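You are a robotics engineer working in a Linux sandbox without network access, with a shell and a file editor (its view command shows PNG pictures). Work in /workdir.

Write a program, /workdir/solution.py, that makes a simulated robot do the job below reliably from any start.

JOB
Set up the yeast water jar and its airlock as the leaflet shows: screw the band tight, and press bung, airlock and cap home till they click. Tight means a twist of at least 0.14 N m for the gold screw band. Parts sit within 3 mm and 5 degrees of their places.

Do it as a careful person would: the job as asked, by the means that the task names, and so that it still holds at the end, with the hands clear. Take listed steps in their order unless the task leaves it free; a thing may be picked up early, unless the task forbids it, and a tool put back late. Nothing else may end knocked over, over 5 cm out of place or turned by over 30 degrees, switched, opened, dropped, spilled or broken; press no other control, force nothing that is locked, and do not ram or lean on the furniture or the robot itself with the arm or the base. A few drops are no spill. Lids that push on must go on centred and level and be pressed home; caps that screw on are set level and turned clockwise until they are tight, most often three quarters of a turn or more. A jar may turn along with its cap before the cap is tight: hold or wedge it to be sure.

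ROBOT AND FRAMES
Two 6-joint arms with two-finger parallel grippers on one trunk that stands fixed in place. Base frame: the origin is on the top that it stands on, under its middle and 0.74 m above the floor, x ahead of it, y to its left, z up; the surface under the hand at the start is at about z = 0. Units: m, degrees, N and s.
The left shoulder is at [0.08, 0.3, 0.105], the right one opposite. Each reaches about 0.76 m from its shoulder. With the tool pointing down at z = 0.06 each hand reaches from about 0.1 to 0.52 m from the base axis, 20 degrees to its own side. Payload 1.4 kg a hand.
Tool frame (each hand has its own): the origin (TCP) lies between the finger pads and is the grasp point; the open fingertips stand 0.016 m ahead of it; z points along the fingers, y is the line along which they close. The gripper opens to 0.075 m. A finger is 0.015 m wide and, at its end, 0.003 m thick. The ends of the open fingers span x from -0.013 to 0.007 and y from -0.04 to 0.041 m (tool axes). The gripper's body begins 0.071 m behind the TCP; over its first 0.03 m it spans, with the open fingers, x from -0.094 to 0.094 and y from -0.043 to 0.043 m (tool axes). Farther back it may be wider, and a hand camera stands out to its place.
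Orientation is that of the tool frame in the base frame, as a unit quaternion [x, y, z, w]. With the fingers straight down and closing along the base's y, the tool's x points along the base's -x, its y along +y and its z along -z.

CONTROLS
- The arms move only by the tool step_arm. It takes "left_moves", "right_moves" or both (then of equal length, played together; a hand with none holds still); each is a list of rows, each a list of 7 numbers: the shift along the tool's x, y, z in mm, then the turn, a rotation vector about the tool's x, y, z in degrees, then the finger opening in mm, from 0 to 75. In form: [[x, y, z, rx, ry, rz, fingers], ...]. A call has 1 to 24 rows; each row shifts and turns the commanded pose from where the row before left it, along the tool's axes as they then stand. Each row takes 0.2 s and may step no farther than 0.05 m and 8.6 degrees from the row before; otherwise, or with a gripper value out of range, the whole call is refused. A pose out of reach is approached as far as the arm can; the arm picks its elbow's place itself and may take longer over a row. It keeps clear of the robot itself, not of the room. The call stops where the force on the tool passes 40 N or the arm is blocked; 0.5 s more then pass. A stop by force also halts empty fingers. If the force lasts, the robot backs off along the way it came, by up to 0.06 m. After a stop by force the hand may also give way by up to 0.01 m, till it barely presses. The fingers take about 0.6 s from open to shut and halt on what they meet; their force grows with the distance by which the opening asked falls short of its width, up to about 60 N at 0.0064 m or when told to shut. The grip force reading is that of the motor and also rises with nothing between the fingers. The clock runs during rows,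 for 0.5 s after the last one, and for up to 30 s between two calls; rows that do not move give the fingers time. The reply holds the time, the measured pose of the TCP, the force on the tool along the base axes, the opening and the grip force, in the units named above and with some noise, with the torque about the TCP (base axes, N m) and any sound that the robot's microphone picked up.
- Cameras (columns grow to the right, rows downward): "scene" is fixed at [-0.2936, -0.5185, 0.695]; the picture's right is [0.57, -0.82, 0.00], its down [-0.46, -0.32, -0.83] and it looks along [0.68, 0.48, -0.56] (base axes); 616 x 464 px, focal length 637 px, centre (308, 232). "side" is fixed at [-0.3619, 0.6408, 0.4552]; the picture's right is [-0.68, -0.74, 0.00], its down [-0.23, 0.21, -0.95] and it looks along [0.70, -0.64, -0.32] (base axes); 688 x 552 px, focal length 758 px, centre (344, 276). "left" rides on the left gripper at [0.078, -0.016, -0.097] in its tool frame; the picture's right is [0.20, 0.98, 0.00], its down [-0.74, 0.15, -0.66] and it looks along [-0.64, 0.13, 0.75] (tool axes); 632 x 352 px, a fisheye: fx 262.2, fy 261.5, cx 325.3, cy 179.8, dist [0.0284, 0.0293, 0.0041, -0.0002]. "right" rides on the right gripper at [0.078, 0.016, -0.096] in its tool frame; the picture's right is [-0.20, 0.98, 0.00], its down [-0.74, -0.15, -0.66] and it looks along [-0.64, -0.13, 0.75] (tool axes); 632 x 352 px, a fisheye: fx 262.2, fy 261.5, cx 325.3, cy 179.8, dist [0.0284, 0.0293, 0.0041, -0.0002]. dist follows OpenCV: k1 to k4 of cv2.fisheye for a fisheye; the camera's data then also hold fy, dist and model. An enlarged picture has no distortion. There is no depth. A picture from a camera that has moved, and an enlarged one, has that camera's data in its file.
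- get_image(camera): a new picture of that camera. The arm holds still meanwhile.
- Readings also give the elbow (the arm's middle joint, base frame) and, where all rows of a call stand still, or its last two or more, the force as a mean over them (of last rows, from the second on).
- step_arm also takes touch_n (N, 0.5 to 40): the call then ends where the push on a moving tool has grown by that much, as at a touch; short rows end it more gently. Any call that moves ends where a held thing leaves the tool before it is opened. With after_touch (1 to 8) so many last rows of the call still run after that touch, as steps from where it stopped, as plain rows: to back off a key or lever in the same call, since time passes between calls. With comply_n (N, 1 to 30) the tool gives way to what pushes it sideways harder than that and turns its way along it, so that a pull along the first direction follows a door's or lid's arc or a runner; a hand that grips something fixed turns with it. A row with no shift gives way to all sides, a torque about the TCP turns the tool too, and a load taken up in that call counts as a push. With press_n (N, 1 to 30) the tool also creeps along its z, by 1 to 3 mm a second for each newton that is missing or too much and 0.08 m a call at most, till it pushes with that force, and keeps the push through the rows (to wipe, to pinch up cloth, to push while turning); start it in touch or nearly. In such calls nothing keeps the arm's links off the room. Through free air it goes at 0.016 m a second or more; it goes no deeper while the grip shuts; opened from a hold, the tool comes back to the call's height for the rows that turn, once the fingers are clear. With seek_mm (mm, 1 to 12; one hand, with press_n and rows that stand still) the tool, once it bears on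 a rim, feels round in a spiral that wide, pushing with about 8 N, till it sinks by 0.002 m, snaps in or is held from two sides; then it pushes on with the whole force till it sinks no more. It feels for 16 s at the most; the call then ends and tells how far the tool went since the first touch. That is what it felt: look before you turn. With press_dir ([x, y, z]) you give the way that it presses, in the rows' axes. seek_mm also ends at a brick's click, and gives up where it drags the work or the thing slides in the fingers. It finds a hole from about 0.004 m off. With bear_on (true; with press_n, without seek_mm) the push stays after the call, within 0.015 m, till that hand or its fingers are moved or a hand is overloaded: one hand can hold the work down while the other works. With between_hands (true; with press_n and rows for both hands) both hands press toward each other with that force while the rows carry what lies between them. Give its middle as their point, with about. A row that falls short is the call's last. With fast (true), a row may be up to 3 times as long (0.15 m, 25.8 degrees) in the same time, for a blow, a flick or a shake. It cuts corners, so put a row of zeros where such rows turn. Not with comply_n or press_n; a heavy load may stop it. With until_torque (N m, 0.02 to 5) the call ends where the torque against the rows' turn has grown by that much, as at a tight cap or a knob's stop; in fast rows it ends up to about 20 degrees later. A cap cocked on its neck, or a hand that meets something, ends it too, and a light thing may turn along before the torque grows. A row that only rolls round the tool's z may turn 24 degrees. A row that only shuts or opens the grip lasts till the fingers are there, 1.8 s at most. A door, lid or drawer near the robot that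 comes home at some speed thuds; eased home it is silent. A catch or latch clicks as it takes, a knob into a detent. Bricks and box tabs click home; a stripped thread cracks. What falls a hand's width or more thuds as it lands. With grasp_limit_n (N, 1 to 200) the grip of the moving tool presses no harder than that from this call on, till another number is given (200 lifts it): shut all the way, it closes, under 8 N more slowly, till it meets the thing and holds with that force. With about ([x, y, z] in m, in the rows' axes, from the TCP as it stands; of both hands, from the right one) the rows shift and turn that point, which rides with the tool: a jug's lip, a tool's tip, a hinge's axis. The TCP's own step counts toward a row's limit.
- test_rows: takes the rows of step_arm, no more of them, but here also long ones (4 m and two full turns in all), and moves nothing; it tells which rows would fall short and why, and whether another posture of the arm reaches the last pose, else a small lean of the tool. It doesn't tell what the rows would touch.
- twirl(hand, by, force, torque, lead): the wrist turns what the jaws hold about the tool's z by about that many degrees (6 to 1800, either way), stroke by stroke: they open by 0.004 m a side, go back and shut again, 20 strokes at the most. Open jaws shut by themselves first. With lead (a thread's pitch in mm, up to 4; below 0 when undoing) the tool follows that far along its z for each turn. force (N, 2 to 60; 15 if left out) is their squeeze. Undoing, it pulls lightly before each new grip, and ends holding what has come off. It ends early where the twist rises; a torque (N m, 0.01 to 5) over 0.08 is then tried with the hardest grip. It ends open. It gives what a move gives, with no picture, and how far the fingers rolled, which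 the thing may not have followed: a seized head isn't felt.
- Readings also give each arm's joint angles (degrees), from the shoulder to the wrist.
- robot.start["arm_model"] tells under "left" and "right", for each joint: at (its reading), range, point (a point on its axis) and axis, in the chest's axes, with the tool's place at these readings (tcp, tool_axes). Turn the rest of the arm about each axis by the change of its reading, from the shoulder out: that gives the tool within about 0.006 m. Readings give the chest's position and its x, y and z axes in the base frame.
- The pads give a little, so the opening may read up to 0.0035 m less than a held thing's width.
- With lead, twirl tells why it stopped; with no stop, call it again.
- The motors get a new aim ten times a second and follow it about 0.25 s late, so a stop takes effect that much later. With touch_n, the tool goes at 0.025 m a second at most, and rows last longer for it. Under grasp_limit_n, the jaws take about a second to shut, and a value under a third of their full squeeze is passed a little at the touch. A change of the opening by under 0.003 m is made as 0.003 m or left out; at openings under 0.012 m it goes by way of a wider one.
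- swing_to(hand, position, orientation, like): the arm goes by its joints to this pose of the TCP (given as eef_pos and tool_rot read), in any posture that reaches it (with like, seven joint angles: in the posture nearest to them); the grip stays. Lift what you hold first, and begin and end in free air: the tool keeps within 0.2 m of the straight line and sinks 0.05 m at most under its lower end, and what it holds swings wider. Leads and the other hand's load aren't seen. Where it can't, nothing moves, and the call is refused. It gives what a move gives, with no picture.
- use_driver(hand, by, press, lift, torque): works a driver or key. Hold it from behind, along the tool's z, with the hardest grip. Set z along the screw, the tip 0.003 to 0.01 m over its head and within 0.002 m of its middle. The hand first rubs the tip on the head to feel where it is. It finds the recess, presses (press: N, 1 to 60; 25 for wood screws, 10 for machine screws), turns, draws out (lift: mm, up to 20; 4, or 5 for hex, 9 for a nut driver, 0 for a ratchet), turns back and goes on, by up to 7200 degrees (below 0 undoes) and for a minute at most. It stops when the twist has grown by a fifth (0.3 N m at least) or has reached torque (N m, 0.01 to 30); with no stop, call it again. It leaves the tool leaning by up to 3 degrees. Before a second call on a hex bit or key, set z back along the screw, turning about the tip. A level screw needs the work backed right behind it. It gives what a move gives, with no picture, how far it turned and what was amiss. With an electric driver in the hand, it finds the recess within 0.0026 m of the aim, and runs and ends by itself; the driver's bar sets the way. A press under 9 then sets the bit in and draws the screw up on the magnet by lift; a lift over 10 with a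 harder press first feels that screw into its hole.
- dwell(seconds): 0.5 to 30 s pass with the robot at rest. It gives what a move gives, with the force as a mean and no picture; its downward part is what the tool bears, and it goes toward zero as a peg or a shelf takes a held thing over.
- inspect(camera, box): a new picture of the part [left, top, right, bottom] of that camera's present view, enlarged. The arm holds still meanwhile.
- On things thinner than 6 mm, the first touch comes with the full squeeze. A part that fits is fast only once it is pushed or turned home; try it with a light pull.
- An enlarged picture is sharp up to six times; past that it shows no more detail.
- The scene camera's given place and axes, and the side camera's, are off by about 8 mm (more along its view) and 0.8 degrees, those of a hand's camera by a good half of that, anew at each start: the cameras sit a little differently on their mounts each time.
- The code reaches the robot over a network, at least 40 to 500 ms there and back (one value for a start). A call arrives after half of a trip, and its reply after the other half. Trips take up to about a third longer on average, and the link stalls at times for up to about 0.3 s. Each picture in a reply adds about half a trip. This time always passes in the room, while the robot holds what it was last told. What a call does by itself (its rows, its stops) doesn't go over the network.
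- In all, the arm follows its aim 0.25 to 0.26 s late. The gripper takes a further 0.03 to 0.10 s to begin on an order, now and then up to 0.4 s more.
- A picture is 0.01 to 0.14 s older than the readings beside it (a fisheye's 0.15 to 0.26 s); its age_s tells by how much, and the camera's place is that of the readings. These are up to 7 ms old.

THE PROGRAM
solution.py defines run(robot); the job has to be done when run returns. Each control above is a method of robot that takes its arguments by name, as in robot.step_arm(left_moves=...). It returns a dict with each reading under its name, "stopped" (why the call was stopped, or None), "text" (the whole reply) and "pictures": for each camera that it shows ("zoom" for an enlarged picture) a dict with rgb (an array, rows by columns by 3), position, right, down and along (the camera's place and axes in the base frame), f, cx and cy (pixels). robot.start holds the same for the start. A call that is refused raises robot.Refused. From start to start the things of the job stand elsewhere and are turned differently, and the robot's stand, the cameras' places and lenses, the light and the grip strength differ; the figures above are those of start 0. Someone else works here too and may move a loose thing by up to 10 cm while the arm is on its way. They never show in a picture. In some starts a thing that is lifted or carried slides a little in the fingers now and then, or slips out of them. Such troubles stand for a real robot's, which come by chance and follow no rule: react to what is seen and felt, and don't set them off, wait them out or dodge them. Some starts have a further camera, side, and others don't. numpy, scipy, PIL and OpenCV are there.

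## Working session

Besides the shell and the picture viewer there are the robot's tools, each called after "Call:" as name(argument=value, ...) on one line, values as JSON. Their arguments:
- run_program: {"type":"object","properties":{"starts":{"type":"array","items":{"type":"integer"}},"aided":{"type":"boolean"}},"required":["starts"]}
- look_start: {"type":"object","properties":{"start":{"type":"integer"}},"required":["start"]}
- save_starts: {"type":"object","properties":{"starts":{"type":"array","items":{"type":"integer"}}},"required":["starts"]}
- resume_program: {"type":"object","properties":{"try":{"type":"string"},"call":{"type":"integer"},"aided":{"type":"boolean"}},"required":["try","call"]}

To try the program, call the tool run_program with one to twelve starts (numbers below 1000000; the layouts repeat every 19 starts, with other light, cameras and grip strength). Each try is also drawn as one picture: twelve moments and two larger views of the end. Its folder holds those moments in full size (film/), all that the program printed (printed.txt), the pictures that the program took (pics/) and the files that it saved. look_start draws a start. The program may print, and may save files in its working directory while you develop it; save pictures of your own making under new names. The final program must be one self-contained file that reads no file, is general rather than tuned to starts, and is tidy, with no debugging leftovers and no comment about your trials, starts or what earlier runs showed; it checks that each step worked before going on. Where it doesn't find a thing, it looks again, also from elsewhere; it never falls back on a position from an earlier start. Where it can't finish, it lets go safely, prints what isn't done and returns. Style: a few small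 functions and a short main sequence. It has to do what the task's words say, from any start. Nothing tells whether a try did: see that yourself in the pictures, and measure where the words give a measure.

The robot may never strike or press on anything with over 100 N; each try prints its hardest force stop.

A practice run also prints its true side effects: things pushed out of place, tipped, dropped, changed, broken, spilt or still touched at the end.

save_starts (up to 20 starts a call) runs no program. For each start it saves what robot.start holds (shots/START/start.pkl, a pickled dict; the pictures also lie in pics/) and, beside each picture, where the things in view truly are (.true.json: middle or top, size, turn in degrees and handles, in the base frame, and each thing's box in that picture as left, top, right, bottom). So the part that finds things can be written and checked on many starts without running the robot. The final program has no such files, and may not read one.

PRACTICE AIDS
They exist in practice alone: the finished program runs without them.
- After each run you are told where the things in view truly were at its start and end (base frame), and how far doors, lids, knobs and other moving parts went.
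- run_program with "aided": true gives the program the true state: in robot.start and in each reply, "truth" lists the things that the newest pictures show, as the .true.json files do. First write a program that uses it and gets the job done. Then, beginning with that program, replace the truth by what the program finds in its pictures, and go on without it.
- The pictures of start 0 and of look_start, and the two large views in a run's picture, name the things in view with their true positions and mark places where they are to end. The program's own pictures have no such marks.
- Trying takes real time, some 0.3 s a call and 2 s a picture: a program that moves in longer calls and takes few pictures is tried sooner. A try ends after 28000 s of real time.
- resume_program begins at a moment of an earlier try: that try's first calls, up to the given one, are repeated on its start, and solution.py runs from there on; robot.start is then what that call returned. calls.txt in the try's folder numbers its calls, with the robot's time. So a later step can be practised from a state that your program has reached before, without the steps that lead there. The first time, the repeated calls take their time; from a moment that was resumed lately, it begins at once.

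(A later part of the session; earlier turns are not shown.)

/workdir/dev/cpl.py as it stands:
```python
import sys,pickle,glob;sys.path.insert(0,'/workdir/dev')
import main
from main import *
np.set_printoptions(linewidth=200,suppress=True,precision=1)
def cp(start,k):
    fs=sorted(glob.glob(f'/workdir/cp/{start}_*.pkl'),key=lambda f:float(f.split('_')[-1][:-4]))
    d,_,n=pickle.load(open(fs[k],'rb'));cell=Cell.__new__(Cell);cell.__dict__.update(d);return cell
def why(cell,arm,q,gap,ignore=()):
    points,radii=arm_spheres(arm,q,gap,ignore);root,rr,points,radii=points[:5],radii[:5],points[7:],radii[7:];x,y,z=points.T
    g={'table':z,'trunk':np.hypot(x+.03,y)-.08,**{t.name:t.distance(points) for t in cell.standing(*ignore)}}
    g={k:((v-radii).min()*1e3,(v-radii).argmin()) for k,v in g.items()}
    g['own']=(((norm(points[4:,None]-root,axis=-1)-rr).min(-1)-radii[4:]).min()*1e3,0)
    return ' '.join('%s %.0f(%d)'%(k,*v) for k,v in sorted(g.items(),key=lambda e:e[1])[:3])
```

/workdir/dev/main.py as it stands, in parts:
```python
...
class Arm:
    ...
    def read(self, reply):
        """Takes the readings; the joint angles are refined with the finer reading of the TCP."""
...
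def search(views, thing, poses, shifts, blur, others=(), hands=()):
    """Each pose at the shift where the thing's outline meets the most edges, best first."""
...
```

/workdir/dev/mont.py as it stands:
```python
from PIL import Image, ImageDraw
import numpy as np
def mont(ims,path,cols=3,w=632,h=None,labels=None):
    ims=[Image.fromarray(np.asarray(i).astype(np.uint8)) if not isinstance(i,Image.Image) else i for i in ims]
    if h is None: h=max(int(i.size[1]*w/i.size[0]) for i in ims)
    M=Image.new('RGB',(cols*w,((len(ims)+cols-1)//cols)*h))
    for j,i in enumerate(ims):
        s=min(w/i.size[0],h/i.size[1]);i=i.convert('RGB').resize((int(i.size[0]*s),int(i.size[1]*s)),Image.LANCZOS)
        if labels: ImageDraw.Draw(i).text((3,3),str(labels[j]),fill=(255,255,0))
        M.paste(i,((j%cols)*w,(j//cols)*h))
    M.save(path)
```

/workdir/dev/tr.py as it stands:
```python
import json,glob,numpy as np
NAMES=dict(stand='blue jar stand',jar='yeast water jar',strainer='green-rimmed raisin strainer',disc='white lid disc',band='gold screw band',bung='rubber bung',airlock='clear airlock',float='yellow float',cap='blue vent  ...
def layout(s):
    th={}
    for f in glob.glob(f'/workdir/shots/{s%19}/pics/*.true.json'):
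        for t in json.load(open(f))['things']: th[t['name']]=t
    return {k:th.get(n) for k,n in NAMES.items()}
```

```bash
cd /workdir; ls runs | wc -l; ls runs | tail -40; ls runs/040_start1022; ls runs/040_start1022/pics | tail -30; tail -150 runs/040_start1022/calls.txt | cut -c1-220 | head -100
```

```text
123
033_start173
033_start174
033_start175
033_start176
033_start177
033_start178
033_start179
033_start185
033_start187
033_start188
033_start189
034_start173
034_start174
034_start175
034_start176
034_start177
034_start178
034_start189
034_start191
034_start193
034_start195
034_start202
034_start204
035_start178
036_start189
037_start178
038_start189
039_start189
040_start1007
040_start1009
040_start1014
040_start1015
040_start1016
040_start1017
040_start1018
040_start1020
040_start1022
040_start1023
040_start1024
040_start1025
calls.txt
film
film.png
pics
printed.txt
solution.py
869_zoom.json
869_zoom.png
871_zoom.json
871_zoom.png
877_zoom.json
877_zoom.png
879_zoom.json
879_zoom.png
885_zoom.json
885_zoom.png
904_zoom.json
904_zoom.png
906_zoom.json
906_zoom.png
912_zoom.json
912_zoom.png
914_zoom.json
914_zoom.png
919_zoom.json
919_zoom.png
921_zoom.json
921_zoom.png
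933_zoom.json
933_zoom.png
935_zoom.json
935_zoom.png
950_zoom.json
950_zoom.png
952_zoom.json
952_zoom.png
744 1238.9 s step_arm
745 1240.4 s step_arm
746 1241.9 s step_arm
747 1243.3 s step_arm
748 1244.4 s swing_to
749 1244.7 s inspect
750 1246.6 s swing_to
751 1246.9 s inspect
752 1251.9 s step_arm
753 1253.4 s step_arm
754 1254.8 s step_arm
755 1256.3 s step_arm
756 1257.4 s swing_to
757 1257.7 s inspect
758 1259.5 s swing_to
759 1259.9 s inspect
760 1262.8 s step_arm
761 1264.2 s step_arm
762 1265.6 s step_arm
763 1267.1 s step_arm
764 1268.6 s step_arm
765 1270.0 s step_arm
766 1271.5 s step_arm
767 1273.0 s step_arm
768 1274.0 s step_arm
769 1275.1 s step_arm
770 1276.2 s step_arm
771 1277.8 s step_arm
772 1278.9 s swing_to
773 1279.3 s inspect
774 1281.1 s swing_to
775 1281.4 s inspect
776 1284.2 s step_arm
777 1285.6 s step_arm
778 1287.0 s step_arm
779 1288.7 s step_arm
780 1290.3 s step_arm
781 1291.4 s swing_to
782 1291.7 s inspect
783 1293.6 s swing_to
784 1293.9 s inspect
785 1296.8 s step_arm
786 1298.5 s step_arm
787 1300.0 s step_arm
788 1301.4 s step_arm
789 1302.9 s step_arm
790 1304.3 s step_arm
791 1305.7 s step_arm
792 1307.2 s step_arm
793 1308.7 s step_arm
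794 1310.3 s step_arm
795 1311.3 s swing_to
796 1311.7 s inspect
797 1313.6 s swing_to
798 1314.0 s inspect
799 1316.7 s step_arm
800 1318.2 s step_arm
801 1319.6 s step_arm
802 1321.1 s step_arm
803 1322.5 s step_arm
804 1324.0 s step_arm
805 1325.5 s step_arm
806 1327.0 s step_arm
807 1328.5 s step_arm
808 1329.5 s swing_to
809 1329.8 s inspect
810 1331.7 s swing_to
811 1332.1 s inspect
812 1334.6 s step_arm
813 1335.7 s step_arm
814 1337.1 s step_arm
815 1339.1 s step_arm
816 1340.2 s swing_to
817 1340.5 s inspect
818 1342.3 s swing_to
819 1342.6 s inspect
820 1349.1 s step_arm
821 1350.3 s step_arm
822 1353.5 s step_arm
823 1355.7 s step_arm
824 1356.8 s swing_to
825 1357.1 s inspect
826 1359.9 s step_arm
827 1362.2 s step_arm
828 1363.6 s step_arm
829 1365.1 s step_arm
830 1366.1 s step_arm
831 1367.2 s step_arm
832 1368.2 s step_arm
833 1369.2 s step_arm
834 1370.3 s step_arm
835 1372.4 s step_arm
836 1373.5 s swing_to
837 1375.5 s step_arm
838 1379.2 s step_arm
839 1381.4 s step_arm
840 1382.7 s step_arm
841 1387.1 s step_arm
842 1388.1 s swing_to
843 1388.5 s inspect
```

View /workdir/runs/040_start1022/film.png

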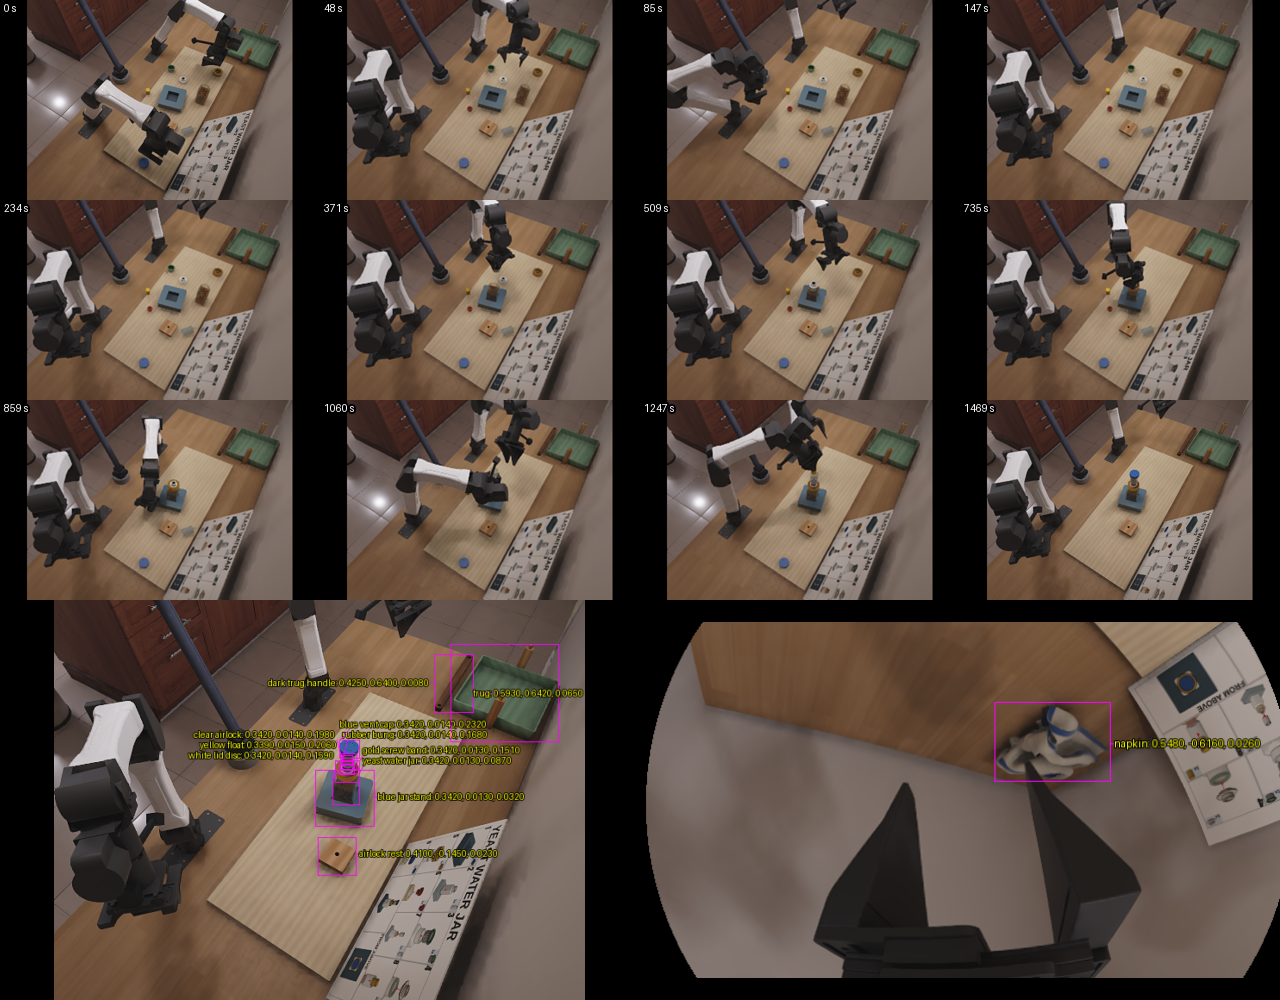

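```bash
cd /workdir; cat dev/fl.py; for d in runs/03[234]_*; do echo == $d; grep -n -i "float" $d/printed.txt | tail -7 | cut -c1-200; done | tail -230
```

```text
from cpl import *
import rec,cv2,time
from mont import mont
main.SHOW=lambda *a:0
def fallen(d,k=0):
    cell=cp(int(d.split('start')[1]),k);D=pickle.load(open('/workdir/runs/'+d+'/rec.pkl','rb'));V=[]
    for r in D['rec']:
        a=cell.arms[r['side']=='right'];a.q,a.slack,a.gap=r['q'],r['slack'],r['gap']
        V.append(View(r['pic'],a.tool()@a.eye(),a))
    cell.jar.pose=None
    return cell,V,D.get('truth')
== runs/032_start152
== runs/032_start153
== runs/032_start156
== runs/032_start160
9:Not done: bung, airlock, float, cap
== runs/032_start161
== runs/032_start162
== runs/032_start163
== runs/032_start164
== runs/032_start165
== runs/032_start167
== runs/032_start168
== runs/032_start170
== runs/033_start171
== runs/033_start173
== runs/033_start174
== runs/033_start175
== runs/033_start176
== runs/033_start177
== runs/033_start178
== runs/033_start179
== runs/033_start185
== runs/033_start187
== runs/033_start188
== runs/033_start189
== runs/034_start173
== runs/034_start174
== runs/034_start175
== runs/034_start176
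== runs/034_start177
== runs/034_start178
9:Not done: jar, strainer, disc, band, bung, airlock, float, cap
== runs/034_start189
9:Not done: jar, strainer, disc, band, bung, airlock, float, cap
== runs/034_start191
== runs/034_start193
== runs/034_start195
== runs/034_start202
== runs/034_start204
```

```bash
cd /workdir; cat dev/wrapper.py; cat dev/x_rescue.py; cat dev/cpl.py; cat dev/mont.py; grep -n "note(" src/*.py | cut -c1-220
```

```text
import sys;sys.path.insert(0,'/workdir/dev')
import importlib,time,shutil,os,traceback
import main
from main import *
from rec import *
import rec
LOG=open('log.txt','w')
def note(*a):
    print(*[np.round(x, 2) if isinstance(x, (float, np.ndarray)) else x for x in a],file=LOG,flush=True)
    if a[0]=='TROUBLE': print(''.join(traceback.format_tb(a[2].__traceback__)[-4:]),file=LOG,flush=True)
main.note=rec.print=note
_assemble=main.assemble
def assemble(cell,step):
    checkpoint(cell,step.part.name)
    return _assemble(cell,step)
main.assemble=assemble
import tr
def truly(cell,things):
    T=getattr(cell.arms[0].robot,'truth',{})
    for th in things:
        t=T.get(tr.NAMES[th.name])
        if t and 'centre' in t and th.pose is not None: note('   truth',th.name,np.array(t['centre'])/MM,t.get('tilt'),'believed',th.centre()/MM,np.arccos(min(1,th.pose[2,2]))/DEG)
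_check=main.check
def check(cell,arm,step):
    try: return _check(cell,arm,step)
    finally: truly(cell,[*cell.stack[-2:],step.part])
main.check=check
_find=main.find
def find(cell,thing,*a):
    _find(cell,thing,*a);truly(cell,[thing])
main.find=find
def run(robot):
    robot=Counting(robot);t=time.process_time();shutil.copy('/workdir/dev/main.py','main_used.py')
    if robot.start['time_s']>1:
        cell,k=restore(robot)
        main.Cell=lambda r:cell;main.rise=main.survey=lambda c:0
        _ms=main.make_steps;main.make_steps=lambda c:_ms(c)[len(c.stack)-1:]
    else:
        _survey=main.survey
        def survey(cell): _survey(cell);dump(robot,cell)
        main.survey=survey
    try: main.run(robot)
    finally: dump_sent();note('cpu',round(time.process_time()-t),'t',robot.last['time_s'])
exec(open('/workdir/dev/wrapper.py').read().split('def run(robot)')[0])
def run(robot):
    robot=Counting(robot);shutil.copy('/workdir/dev/main.py','main_used.py')
    cell,k=restore(robot)
    for a in cell.arms: a.aim=a.q.copy();a.held=a.hold=None;a.opening=.075;a.relax()
    step=make_steps(cell)[0];step.troubles=1
    cell.jar.pose=shifted(cell.stand.pose,[.02,.02,.055])
    try:
        recover(cell,step)
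        print(_assemble(cell,step));free_hands(cell,step)
    finally: dump_sent();dump(robot,cell)
import sys,pickle,glob;sys.path.insert(0,'/workdir/dev')
import main
from main import *
np.set_printoptions(linewidth=200,suppress=True,precision=1)
def cp(start,k):
    fs=sorted(glob.glob(f'/workdir/cp/{start}_*.pkl'),key=lambda f:float(f.split('_')[-1][:-4]))
    d,_,n=pickle.load(open(fs[k],'rb'));cell=Cell.__new__(Cell);cell.__dict__.update(d);return cell
def why(cell,arm,q,gap,ignore=()):
    points,radii=arm_spheres(arm,q,gap,ignore);root,rr,points,radii=points[:5],radii[:5],points[7:],radii[7:];x,y,z=points.T
    g={'table':z,'trunk':np.hypot(x+.03,y)-.08,**{t.name:t.distance(points) for t in cell.standing(*ignore)}}
    g={k:((v-radii).min()*1e3,(v-radii).argmin()) for k,v in g.items()}
    g['own']=(((norm(points[4:,None]-root,axis=-1)-rr).min(-1)-radii[4:]).min()*1e3,0)
    return ' '.join('%s %.0f(%d)'%(k,*v) for k,v in sorted(g.items(),key=lambda e:e[1])[:3])
from PIL import Image, ImageDraw
import numpy as np
def mont(ims,path,cols=3,w=632,h=None,labels=None):
    ims=[Image.fromarray(np.asarray(i).astype(np.uint8)) if not isinstance(i,Image.Image) else i for i in ims]
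    if h is None: h=max(int(i.size[1]*w/i.size[0]) for i in ims)
    M=Image.new('RGB',(cols*w,((len(ims)+cols-1)//cols)*h))
    for j,i in enumerate(ims):
        s=min(w/i.size[0],h/i.size[1]);i=i.convert('RGB').resize((int(i.size[0]*s),int(i.size[1]*s)),Image.LANCZOS)
        if labels: ImageDraw.Draw(i).text((3,3),str(labels[j]),fill=(255,255,0))
        M.paste(i,((j%cols)*w,(j//cols)*h))
    M.save(path)
src/e_find.py:155:    note('spot', thing.name, spot[:2] / MM, np.array([f[0] for f in fits]))
src/e_find.py:199:                note('liquid', point / MM, score)
src/e_find.py:206:            note('jar', share, jar.centre() / MM, tilt_of(jar.pose) / DEG)
src/e_find.py:248:    note('stand moved', moved / spread(1, 1))
src/e_find.py:311:        note('sight', arm.side, misfit)
src/e_find.py:344:    note('board', cell.board.pose[:3, 3] / MM)
src/e_find.py:350:def note(*a):
src/f_pick.py:127:    note('plan', step.part.name, best[0], *([best[1][0].side, best[1][1] / MM, *best[2:]] if best[1] else []))
src/f_pick.py:147:    note('pregrasp', share, untwist(inv(expected) @ part.pose) / spread(1, 1), arm.q / DEG, colour_odds(cell, view, part))
src/f_pick.py:167:    note('sunk', untwist(inv(grasp()) @ arm.tool()) / spread(1, 1), (arm.tool() - grasp())[:3, 3] / MM)
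src/f_pick.py:172:    note('gripped', arm.gap / MM, untwist(inv(grasp()) @ arm.tool()) / spread(1, 1))
src/g_place.py:33:        note(' gauge', looker.side, (view.pose - looker.tool() @ looker.eye())[:3, 3] / MM, share)
src/g_place.py:43:    note(' refine', shares, 'on base', untwist(inv(step.base.pose) @ step.part.pose) / spread(1, 1))
src/g_place.py:63:        note(' rough', first[0], share)
src/g_place.py:66:    note(' measure', untwist(inv(arm.tool() @ arm.grip) @ part.pose) / spread(1, 1), arm.gap / MM)
src/g_place.py:97:    note('bear', force, height / MM, untwist(now) / spread(1, 1), arm.force, arm.gap / MM, arm.overreach(arm.q, arm.aim) / MM, arm.snapped)
src/g_place.py:106:        note('dip', (inv(step.base.pose) @ arm.tool() @ arm.grip)[:3, 3] / MM, step.entry / MM, arm.force)
src/g_place.py:143:        note('press', force, untwist(inv(aligned(arm, step, 0)) @ arm.tool() @ arm.grip) / spread(1, 1), arm.force, arm.gap / MM, arm.overreach(arm.q, arm.aim) / MM, arm.snapped)
src/g_place.py:167:                note('twists', len(twists), (np.array(twists) * 100).astype(int), foot_height(arm, step) / MM)
src/g_place.py:172:        note('stroke', len(twists), len(back), foot_height(arm, step) / MM, height() / MM)
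src/g_place.py:189:    note('check', part.name, np.array(step.misplacement()) / [MM, MM, DEG], step.fast, step.done())
src/h_main.py:89:            note('TROUBLE', step.part.name, trouble)
```

```bash
cd /workdir; for d in runs/0{27,28,29,30,31,32,33,34}_*; do [ -f $d/log.txt ] || continue; python3 - $d <<'E'
import sys,re
L=open(sys.argv[1]+'/log.txt').read().splitlines()
idx=[i for i,l in enumerate(L) if l.startswith('check float')]
for i in idx:
    plan=[l for l in L[:i] if l.startswith('plan float')][-1]
    ref=[l for l in L[:i] if l.startswith(' refine')]
    gr=[l for l in L[:i] if l.startswith('gripped')][-1]
    tr=[l for l in L[i:i+4] if 'truth' in l and ('float' in l or 'airlock' in l)]
    v=[list(map(float,re.search(r'\[(.*?)\]',l).group(1).split())) for l in tr]
    import numpy as np
    print(sys.argv[1][5:],plan[11:],'| pre',ref[-2].split('on base')[1],'| post',ref[-1].split('on base')[1],'| true',np.round(np.array(v[1])-v[0],1)[:2] if len(v)==2 else None)
E
done 2>&1 | sed 's/  */ /g'; cat dev/rec.py
```

```text
027_start134 5.86 right 40.0 90.0 31.0 0 | pre [ 0.19 -0.15 52.9 -0.44 -0.11 83.48] | post [ 0.17 -0.5 26.88 -0.4 0.59 83.51] | true None
027_start135 4.17 left 40.0 50.0 31.0 0 | pre [-0.01 -0.29 53.22 0.26 0.2 -6.36] | post [ 0.18 0.03 27.93 0.49 -0.23 -6.35] | true None
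027_start136 4.16 left 40.0 45.0 31.0 0 | pre [ -0.07 -0.09 52.77 0.13 -0.24 -83.27] | post [ 0.45 -0.23 27.3 -0.29 0.01 -83.42] | true None
027_start138 9.32 left 32.0 90.0 31.0 0 | pre [ 1.13 0.1 52.57 0. -0.51 1.84] | post [ 1.1 -0.86 28.15 -0.34 -0.37 1.84] | true None
027_start139 4.14 left 40.0 45.0 31.0 0 | pre [ -0.43 0.32 53.06 0.68 -0.57 -117.3 ] | post [ -1. 0.44 26.45 0.14 -0.16 -117.36] | true None
027_start140 4.22 left 40.0 50.0 31.0 0 | pre [ 0. 0.11 52.87 0.32 -0.72 -0.75] | post [-0.11 0.01 26.58 0.39 -0.1 -0.95] | true None
027_start144 4.23 left 40.0 50.0 31.0 0 | pre [-0.2 0.24 53.09 -0.06 0.13 37.16] | post [-0.35 0.3 30.06 -0.06 -0.12 37.22] | true None
027_start144 10.96 right 40.0 50.0 31.0 0 | pre [-0.35 0.3 30.06 -0.06 -0.12 37.22] | post [-0.58 0.13 29.96 -0.26 0.1 0.09] | true None
027_start144 11.36 right 40.0 50.0 31.0 0 | pre [-0.58 0.13 29.96 -0.26 0.1 0.09] | post [ 0.05 0.72 29.84 -0.25 -0.15 -0.27] | true None
027_start144 11.16 right 40.0 45.0 31.0 0 | pre [ 0.05 0.72 29.84 -0.25 -0.15 -0.27] | post [ 0.32 0.76 29.92 0.47 -0.1 0.07] | true None
027_start144 11.16 left 40.0 50.0 31.0 0 | pre [ 0.32 0.76 29.92 0.47 -0.1 0.07] | post [ 0.62 0.74 30.05 0.35 -0.14 0.01] | true None
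027_start144 10.79 left 40.0 90.0 31.0 0 | pre [ 0.62 0.74 30.05 0.35 -0.14 0.01] | post [ 0.39 0.69 30.1 0.61 -0.43 -0.01] | true None
027_start147 4.39 left 40.0 55.0 31.0 0 | pre [ 0.18 -0.1 52.89 0.38 0.28 -97. ] | post [ 0.22 0.18 26.63 0.14 -0.13 -97.05] | true None
027_start150 4.14 left 40.0 45.0 31.0 0 | pre [ 0.14 0.09 53.26 0.25 0.28 -1.71] | post [ 0.18 -0.56 26.61 -0.22 0.25 -1.6 ] | true None
032_start152 4.15 left 40.0 45.0 31.0 0 | pre [ 0.2 0.07 52.55 0.09 -0.18 -5.79] | post [-1.02 0.26 27.6 0.4 0.3 -5.87] | true [ 1. -1.]
032_start153 5.87 left 40.0 90.0 31.0 0 | pre [ -0.48 -0.15 53.64 0.32 -0.19 125.8 ] | post [ -1.14 -0.91 27.31 0.35 -0.31 125.63] | true [1. 1.]
032_start156 4.24 left 40.0 50.0 31.0 0 | pre [ 0.24 0.99 53.58 -1.24 -0.97 -96.85] | post [ 0.17 -0.16 27.81 -0.22 0.44 -96.76] | true [2. 2.]
032_start161 4.14 left 40.0 45.0 31.0 0 | pre [ 0.79 0.01 53.4 -0.09 -0.61 0.77] | post [-0.71 0.3 27.34 0. 0.03 0.84] | true [ 1. -1.]
032_start162 4.36 right 40.0 55.0 31.0 0 | pre [-0.24 -1.18 53.37 -0.64 0.96 71.93] | post [-0.44 -0.52 27.78 0.28 -0.3 71.98] | true [-1. -1.]
032_start163 4.22 left 40.0 50.0 31.0 0 | pre [-0.04 -0.3 53.58 -0.58 0.88 40.67] | post [ 0.73 1.13 27.39 0.39 0.28 40.56] | true [ 1. -1.]
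032_start164 4.19 left 40.0 45.0 31.0 0 | pre [ -0.74 0.54 50.21 -2.3 0.74 150.36] | post [ -0.27 -1.06 26.62 -0.58 0.66 150.39] | true [1. 1.]
032_start165 4.12 left 40.0 45.0 31.0 0 | pre [ 0.45 -0.12 53.58 -0.12 0.44 -125.68] | post [ -0.17 -0.34 27.32 0.59 -1.73 -125.91] | true [0. 0.]
032_start167 4.16 left 40.0 45.0 31.0 0 | pre [ 0.31 -0.13 52.3 -0.21 -0.13 30.52] | post [-0.82 0.33 27.61 0.29 0.2 30.58] | true [0. 0.]
032_start168 5.8 left 40.0 90.0 31.0 0 | pre [ 0.4 1.17 52.35 0.23 -3.56 -0.91] | post [-1.41 0.04 26.68 0. -0.14 -1.13] | true [1. 0.]
032_start170 5.13 left 40.0 90.0 31.0 0 | pre [ 0.41 -0.31 53.5 -0.76 -1.25 0.45] | post [-1.07 -0.06 27.25 0.09 0.92 0.37] | true [0. 1.]
033_start171 4.14 left 40.0 45.0 31.0 0 | pre [ 0.65 0.38 52.91 0.26 -0.56 -0.47] | post [ 0.06 -0.5 27.18 -0.5 0.72 -0.57] | true [ 0. -1.]
033_start174 4.15 left 40.0 45.0 31.0 0 | pre [ 0.04 0.24 53.73 -0.35 0.26 -5.88] | post [ 0.23 0.7 26.69 -0.07 -0.21 -6.09] | true [1. 0.]
033_start177 4.13 left 40.0 45.0 31.0 0 | pre [ -0. -0.01 52.62 0.41 0.23 -125.98] | post [ -0.16 0.2 26.76 -0.01 0.24 -125.95] | true [0. 0.]
033_start179 4.13 left 40.0 45.0 31.0 0 | pre [ 0.55 0.01 53.12 -0.16 0.77 0.48] | post [-0.39 0.17 27.07 -0.03 -0.48 0.36] | true [0. 0.]
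033_start185 4.42 left 40.0 55.0 31.0 0 | pre [ 0.4 -0.59 53.8 -0.38 -0.06 -85.01] | post [ -0.14 0.03 26.41 -0.55 -0.59 -85.04] | true [0. 0.]
033_start187 5.89 left 40.0 90.0 31.0 0 | pre [ 0.49 -0.22 53.5 -0.52 -0.92 -0.53] | post [-0.6 -0.12 26.86 0.34 -0.29 -0.61] | true [-1. -1.]
033_start188 4.13 left 40.0 45.0 31.0 0 | pre [-0.09 0.38 53.43 0.19 1.14 0.03] | post [ 0.72 -0.14 26.69 0.01 0.15 0.46] | true [ 1. -1.]
034_start173 4.56 left 40.0 50.0 31.0 0 | pre [ 0.22 0.04 52.65 -0.04 0.6 -0.06] | post [ 0.98 -0.03 26.53 -0.05 -0.86 -0.03] | true [1. 0.]
034_start174 4.53 right 40.0 45.0 31.0 0 | pre [ -0.28 -0.13 53.28 0.13 0.57 108.33] | post [ 0.08 -0.55 26.91 0.75 0.05 108.51] | true [ 0. -1.]
034_start175 4.69 left 40.0 50.0 31.0 0 | pre [ -0.14 -0.58 53.16 1.17 0.21 -96.57] | post [ -0.59 0.25 26.77 -0.11 0.06 -96.4 ] | true [ 0. -1.]
034_start176 9.48 left 32.0 90.0 31.0 0 | pre [ 0.1 -0.14 53.38 0.18 -0.23 0.1 ] | post [-0.67 2.06 26.68 -0.34 -0.14 0.29] | true [1. 1.]
034_start177 4.32 left 40.0 45.0 31.0 0 | pre [ 0.21 0.06 52.68 0.65 0.07 -132.34] | post [ -0.06 0.07 26.66 0.18 0.04 -132.05] | true [ 0. -1.]
034_start191 6.71 left 40.0 90.0 31.0 0 | pre [ 0.23 -0.28 53.11 0.02 0.43 12.4 ] | post [ 0.24 -0.44 27.13 -0.36 -0.39 12.41] | true [ 0. -1.]
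034_start193 4.52 right 40.0 45.0 31.0 0 | pre [ 0.2 -0.1 52.88 -0.34 0.86 108.21] | post [ 0.22 0.34 26.8 0.53 0.64 108.2 ] | true [0. 0.]
034_start195 10.1 left 32.0 90.0 31.0 0 | pre [ 0.62 -0.24 53.21 -0.04 0.13 0.9 ] | post [ 0.06 1.61 26.67 -0.31 -0.04 1.02] | true [1. 0.]
034_start202 4.4 left 40.0 45.0 31.0 0 | pre [ 0.64 -0.05 53.37 0.28 0.62 0.77] | post [ 0.37 1.05 26.71 -0.37 0.23 1.18] | true [1. 0.]
034_start204 4.76 left 40.0 55.0 31.0 0 | pre [ 0.08 0.51 53.12 0.38 0.85 -90.81] | post [ -0.04 -0.82 26.75 0.03 -0.33 -90.93] | true [ 1. -1.]
"""development: records every picture"""
import pickle,main,numpy as np
np.set_printoptions(linewidth=200,suppress=True,precision=2)
REC=[];TAG=['']
_look=main.Arm.look
def look(self,*a):
    v=_look(self,*a)
    p=dict(rgb=v.rgb,f=v.f[0],fy=v.f[1],cx=v.centre[0],cy=v.centre[1])
    if v.fisheye: p.update(model='fisheye',dist=np.array(v.fisheye[:4][::-1]))
    REC.append(dict(tag=TAG[0],side=self.side,pic=p,q=v.q,slack=v.slack,gap=v.gap,pose=v.pose.copy(),errors=self.errors.copy(),t=self.reply['time_s']));v.n=len(REC)-1
    return v
main.Arm.look=look
def dump(robot,cell,**k): pickle.dump(dict(start=robot.start,rec=REC,errors=[a.errors for a in cell.arms],poses={n:t.pose for n,t in cell.things.items()},**k),open('rec.pkl','wb'))
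def load(d):
    D=pickle.load(open(d+'/rec.pkl','rb'))
    class R: start=D['start'];Refused=KeyError
    cell=main.Cell(R)
    for a,e in zip(cell.arms,D['errors']): a.errors=e
    for n,T in D['poses'].items(): cell.things[n].pose=T
    V=[]
    for r in D['rec']:
        a=cell.arms[r['side']=='right'];a.q,a.slack,a.gap=r['q'],r['slack'],r['gap']
        v=main.View(r['pic'],a.tool()@a.eye(),a);v.tag=r['tag'];v.r=r;V.append(v)
    return cell,V,D
def draw(v,things,others=(),hands=(),scale=1,spacing=6):
    import cv2
    im=cv2.resize(v.rgb,None,fx=scale,fy=scale,interpolation=cv2.INTER_CUBIC).copy()
    for t in things:
        P,_=main.visible_outline(v,t,[*things,*others],hands,spacing)
        for p in (v.project(main.apply(t.pose,P))*scale).astype(int): im[p[1],p[0]]=(0,255,255)
    return im
import os
SHOWN=[0]
def SHOW(views,things,cell):
    from mont import mont
    mont([draw(v,[t for t in things if t.pose is not None],cell.stack,cell.hands()) for v in views],'show%02d.jpg'%SHOWN[0],cols=len(views),w=632,h=632);print('  -> show%02d'%SHOWN[0]);SHOWN[0]+=1
main.SHOW=SHOW
class Counting:
    """counts the calls, for checkpoints"""
    def __init__(s,r): s.truth={};s.r=r;s.start=r.start;s.n=0;s.Refused=r.Refused;s.last=r.start
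    def __getattr__(s,k):
        def f(**a):
            s.n+=1;o=getattr(s.r,k)(**a)
            if 'left_eef_pos' in o: s.last=o
            if o.get('truth'): s.truth={t['name']:t for t in o['truth']}
            return o
        return f
def checkpoint(cell,name,**k):
    rb=cell.arms[0].robot;cell.arms[0].relax()
    keep=[(a.robot,a.reply) for a in cell.arms]
    for a in cell.arms: a.robot=None;a.reply={'time_s':a.reply['time_s']}
    os.makedirs('/workdir/cp',exist_ok=True)
    d=dict(cell.__dict__,views=[],troubles=None)
    pickle.dump((d,k,rb.n),open('/workdir/cp/%s_%.2f.pkl'%(os.getcwd().split('start')[-1],rb.last['time_s']),'wb'))
    for a,(r,p) in zip(cell.arms,keep): a.robot,a.reply=r,p
    print('CHECKPOINT',name,'call',rb.n,'t',rb.last['time_s'])
def restore(rb):
    import glob
    fs=glob.glob('/workdir/cp/%s_*.pkl'%os.getcwd().split('start')[-1].split('_')[0]);t=rb.start['time_s']
    f=min(fs,key=lambda f:abs(float(f.split('_')[-1][:-4])-t));print('restore',f,t)
    d,k,rb.n=pickle.load(open(f,'rb'));cell=main.Cell.__new__(main.Cell);cell.__dict__.update(d)
    for a in cell.arms: a.robot=rb;a.read(rb.start)
    cell.troubles=(main.Trouble,ValueError,rb.Refused)
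    return cell,k
SENT=[]
_send=main.Arm.send
def send(self,aims,**k):
    q0,a0=self.q.copy(),self.aim.copy();r=_send(self,aims,**k)
    SENT.append(dict(side=self.side,q0=q0,a0=a0,aims=np.array(aims),q=self.q.copy(),load=self.load(self.q),held=self.held and self.held.name,by=[sys._getframe(i).f_code.co_name for i in (1,2,3)],stop=r,force=self.force,text=self.reply['text']))
    return r
import sys,atexit
main.Arm.send=send
def dump_sent(): pickle.dump(SENT,open('sent.pkl','wb'))
```

```bash
cd /workdir; for s in 1022 1020 1015; do ls runs/040_start$s/pics | grep png | tail -32 | tr '\n' ' '; echo; done; cat runs/040_start1022/pics/871_zoom.json; grep -c . runs/040_start1022/calls.txt; grep inspect runs/040_start1022/calls.txt | tail -32 | tr '\n' ';'
```

```text
765_zoom.png 767_zoom.png 773_zoom.png 790_zoom.png 792_zoom.png 799_zoom.png 801_zoom.png 807_zoom.png 810_zoom.png 816_zoom.png 818_zoom.png 832_zoom.png 834_zoom.png 841_zoom.png 843_zoom.png 855_zoom.png 858_zoom.png 869_zoom.png 871_zoom.png 877_zoom.png 879_zoom.png 885_zoom.png 904_zoom.png 906_zoom.png 912_zoom.png 914_zoom.png 919_zoom.png 921_zoom.png 933_zoom.png 935_zoom.png 950_zoom.png 952_zoom.png 
679_zoom.png 681_zoom.png 693_zoom.png 695_zoom.png 715_zoom.png 717_zoom.png 724_zoom.png 743_zoom.png 745_zoom.png 750_zoom.png 752_zoom.png 765_zoom.png 768_zoom.png 779_zoom.png 781_zoom.png 790_zoom.png 792_zoom.png 797_zoom.png 799_zoom.png 805_zoom.png 828_zoom.png 830_zoom.png 835_zoom.png 837_zoom.png 844_zoom.png 846_zoom.png 853_zoom.png 855_zoom.png 867_zoom.png 869_zoom.png 886_zoom.png 888_zoom.png 
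685_zoom.png 698_zoom.png 700_zoom.png 717_zoom.png 719_zoom.png 725_zoom.png 761_zoom.png 763_zoom.png 770_zoom.png 791_zoom.png 793_zoom.png 803_zoom.png 805_zoom.png 819_zoom.png 821_zoom.png 828_zoom.png 830_zoom.png 833_zoom.png 835_zoom.png 841_zoom.png 843_zoom.png 850_zoom.png 874_zoom.png 876_zoom.png 881_zoom.png 883_zoom.png 886_zoom.png 888_zoom.png 896_zoom.png 898_zoom.png 914_zoom.png 916_zoom.png 
{"position": [0.1966, 0.2235, 0.307], "right": [0.5578, 0.725, 0.4041], "down": [-0.3579, -0.2292, 0.9052], "along": [0.749, -0.6495, 0.1316], "f": 966.5, "cx": 811.6, "cy": 653.5, "age_s": 0.236}893
708 1175.1 s inspect;710 1177.1 s inspect;715 1189.9 s inspect;732 1219.6 s inspect;734 1221.7 s inspect;741 1233.7 s inspect;743 1235.8 s inspect;749 1244.7 s inspect;751 1246.9 s inspect;757 1257.7 s inspect;759 1259.9 s inspect;773 1279.3 s inspect;775 1281.4 s inspect;782 1291.7 s inspect;784 1293.9 s inspect;796 1311.7 s inspect;798 1314.0 s inspect;809 1329.8 s inspect;811 1332.1 s inspect;817 1340.5 s inspect;819 1342.6 s inspect;825 1357.1 s inspect;843 1388.5 s inspect;845 1390.8 s inspect;851 1402.4 s inspect;853 1404.6 s inspect;858 1414.3 s inspect;860 1416.6 s inspect;872 1432.5 s inspect;874 1434.7 s inspect;889 1456.9 s inspect;891 1459.1 s inspect;
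```

```bash
cd /workdir/dev; python3 - <<'E'
from mont import mont
from PIL import Image
d='/workdir/runs/040_start1022/pics/'
ns=[790,792,799,801,807,810,816,818,832,834,841,843,855,858,869,871,877,879,950,952]
mont([Image.open(d+'%d_zoom.png'%n) for n in ns],'/tmp/m.png',cols=4,w=400,h=330,labels=ns)
E
```

```text
(no output)
```

View /tmp/m.png

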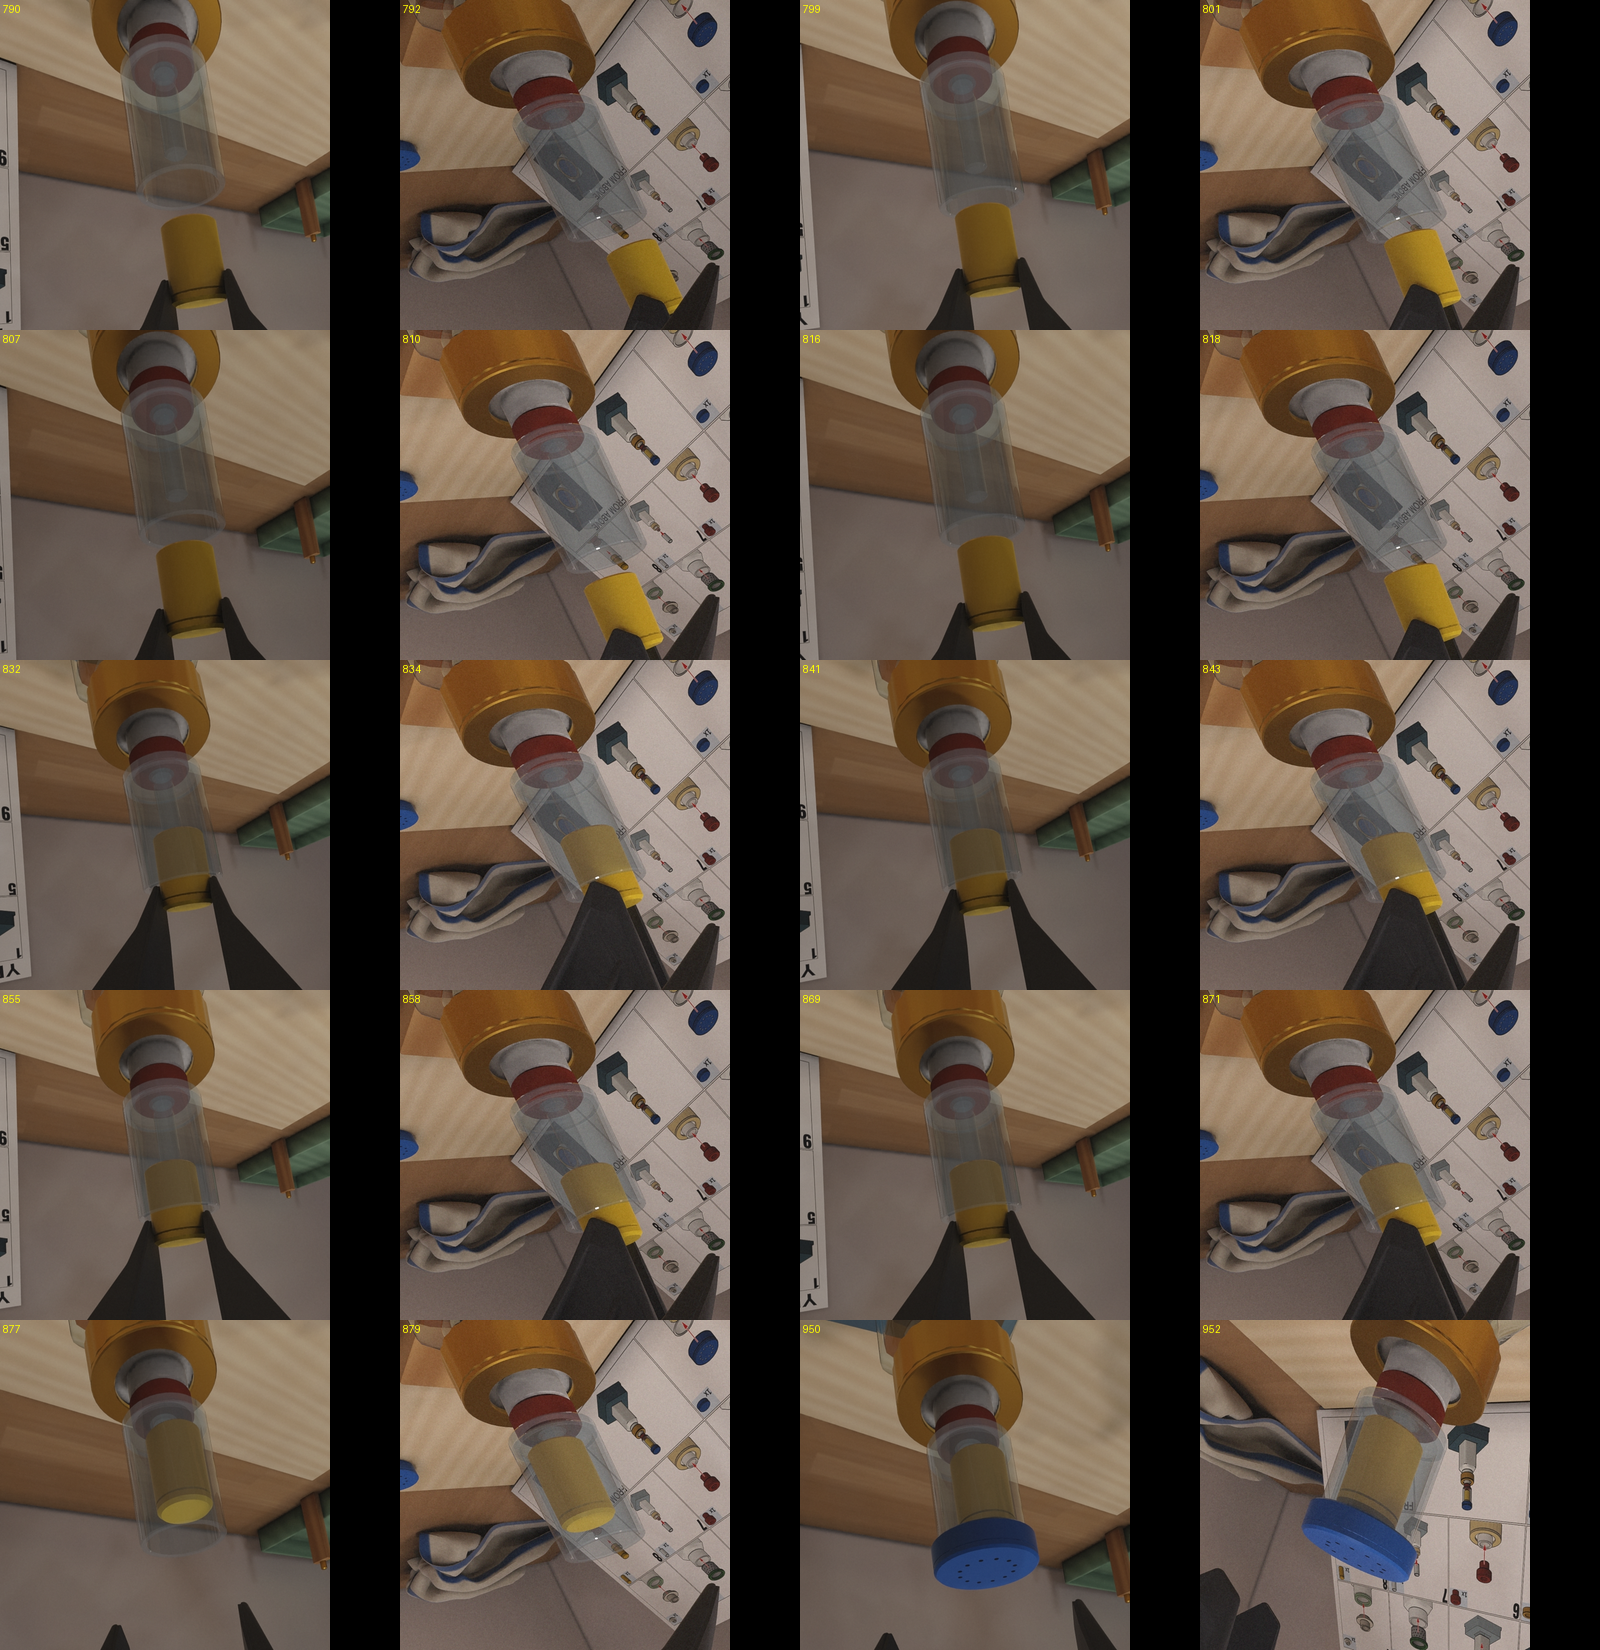

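```bash
cd /workdir/dev; ls ../runs/032_start156/pics | grep png | tail -22 | tr '\n' ' '; python3 - <<'E'
from mont import mont
from PIL import Image
L=[(1020,n) for n in (779,781,790,792,797,799)]+[(1015,n) for n in (828,830,833,835,841,843)]
mont([Image.open('/workdir/runs/040_start%d/pics/%d_zoom.png'%e) for e in L],'/tmp/m.png',cols=4,w=420,h=420,labels=L)
E
grep -n -A60 "CHECKPOINT float" ../runs/032_start156/log.txt | cut -c1-170 | grep -v gauge | head -60
```

```text
847_zoom.png 855_zoom.png 857_zoom.png 866_zoom.png 868_zoom.png 873_zoom.png 875_zoom.png 884_zoom.png 886_zoom.png 900_zoom.png 902_zoom.png 908_zoom.png 924_zoom.png 926_zoom.png 939_zoom.png 941_zoom.png 946_zoom.png 948_zoom.png 959_zoom.png 961_zoom.png 976_zoom.png 978_zoom.png 301:CHECKPOINT float call 733 t 1281.9
302-plan float 4.24 left 40.0 50.0 31.0 0
303-pregrasp 0.74 [ 0.55  1.44 -3.14 -0.27 -0.17  0.13] [-73.17  32.27  82.22  13.88   2.43   0.68]
304-  -> show33
305-sunk [-0.43  0.1  -0.29  0.71  0.31 -0.17] [ 0.11 -0.03  0.52]
306-gripped 23.6 [ 0.34  0.1   0.23  0.71  0.43 -0.17]
309- rough 0.69 0.69
310- refine [0.69 0.4  0.26 0.48] on base [  1.93  -0.9   87.67   0.68   0.66 -95.95]
311-  -> show34
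312- measure [-0.05  2.02 -0.22 -0.24  0.43 -0.07] 23.6
315- refine [0.77 0.49 0.16 0.42] on base [ -0.74   2.84  84.27  -1.49   0.07 -96.24]
316-  -> show35
317- measure [ 0.51 -1.76  0.57 -0.5   0.22 -0.13] 23.6
320- rough 0.66 0.67
321- refine [0.67 0.39 0.28 0.48] on base [  2.48   3.03  82.4   -0.61  -1.01 -96.43]
322-  -> show36
323- measure [-0.25  1.79 -1.26  0.67 -0.16 -0.01] 23.6
326- refine [0.65 0.39 0.31 0.47] on base [  0.5    2.57  83.05  -1.21  -0.64 -96.63]
327-  -> show37
328- measure [-0.23  0.16 -0.3   0.01  0.04 -0.12] 23.6
329-dip [ 0.12 -0.81 71.55] 75.0 [-0.2  1.6 -0.8]
330-bear 0 53.0 [-0.08  1.12 51.83 -0.08  0.2   0.  ] [ 1.7 -1.3  1.2] 23.6 4.73 False
333- refine [0.73 0.52 0.18 0.4 ] on base [ -1.99  -1.53  54.85  -0.57  -0.33 -95.91]
334-  -> show38
335- measure [ 0.29 -2.76  1.88 -0.11 -0.39  0.53] 23.6
338- refine [0.78 0.55 0.23 0.43] on base [  0.83  -1.11  52.75  -0.92  -1.38 -96.63]
339-  -> show39
340- measure [ 1.1   0.21 -0.4  -0.11 -1.38 -1.09] 23.6
343- rough 0.64 0.64
344- refine [0.64 0.58 0.19 0.35] on base [  0.32  -0.71  52.9   -0.97  -0.76 -96.58]
345-  -> show40
346- measure [ 0.61  0.17 -0.66 -0.12  0.34 -0.07] 23.6
349- refine [0.76 0.54 0.22 0.42] on base [  0.24   0.99  53.58  -1.24  -0.97 -96.85]
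350-  -> show41
351- measure [-0.37 -0.12  0.16  0.01 -0.32 -0.25] 23.5
354- refine [0.64 0.54 0.2  0.42] on base [  0.17  -0.16  27.81  -0.22   0.44 -96.76]
355-  -> show42
356-check float [0.24 1.81 0.43] True True
357-   truth bung [329.   1. 169.] 0 believed [325.56  -5.72 169.42] 0.02
358-   truth airlock [329.   1. 198.] 0 believed [325.55  -5.73 199.42] 0.02
359-   truth float [331.   3. 206.] 0 believed [325.91  -5.65 207.23] 0.41
360-CHECKPOINT cap call 841 t 1444.9
361-plan cap 3.9 right 61.0 35.0 6.5 0
```

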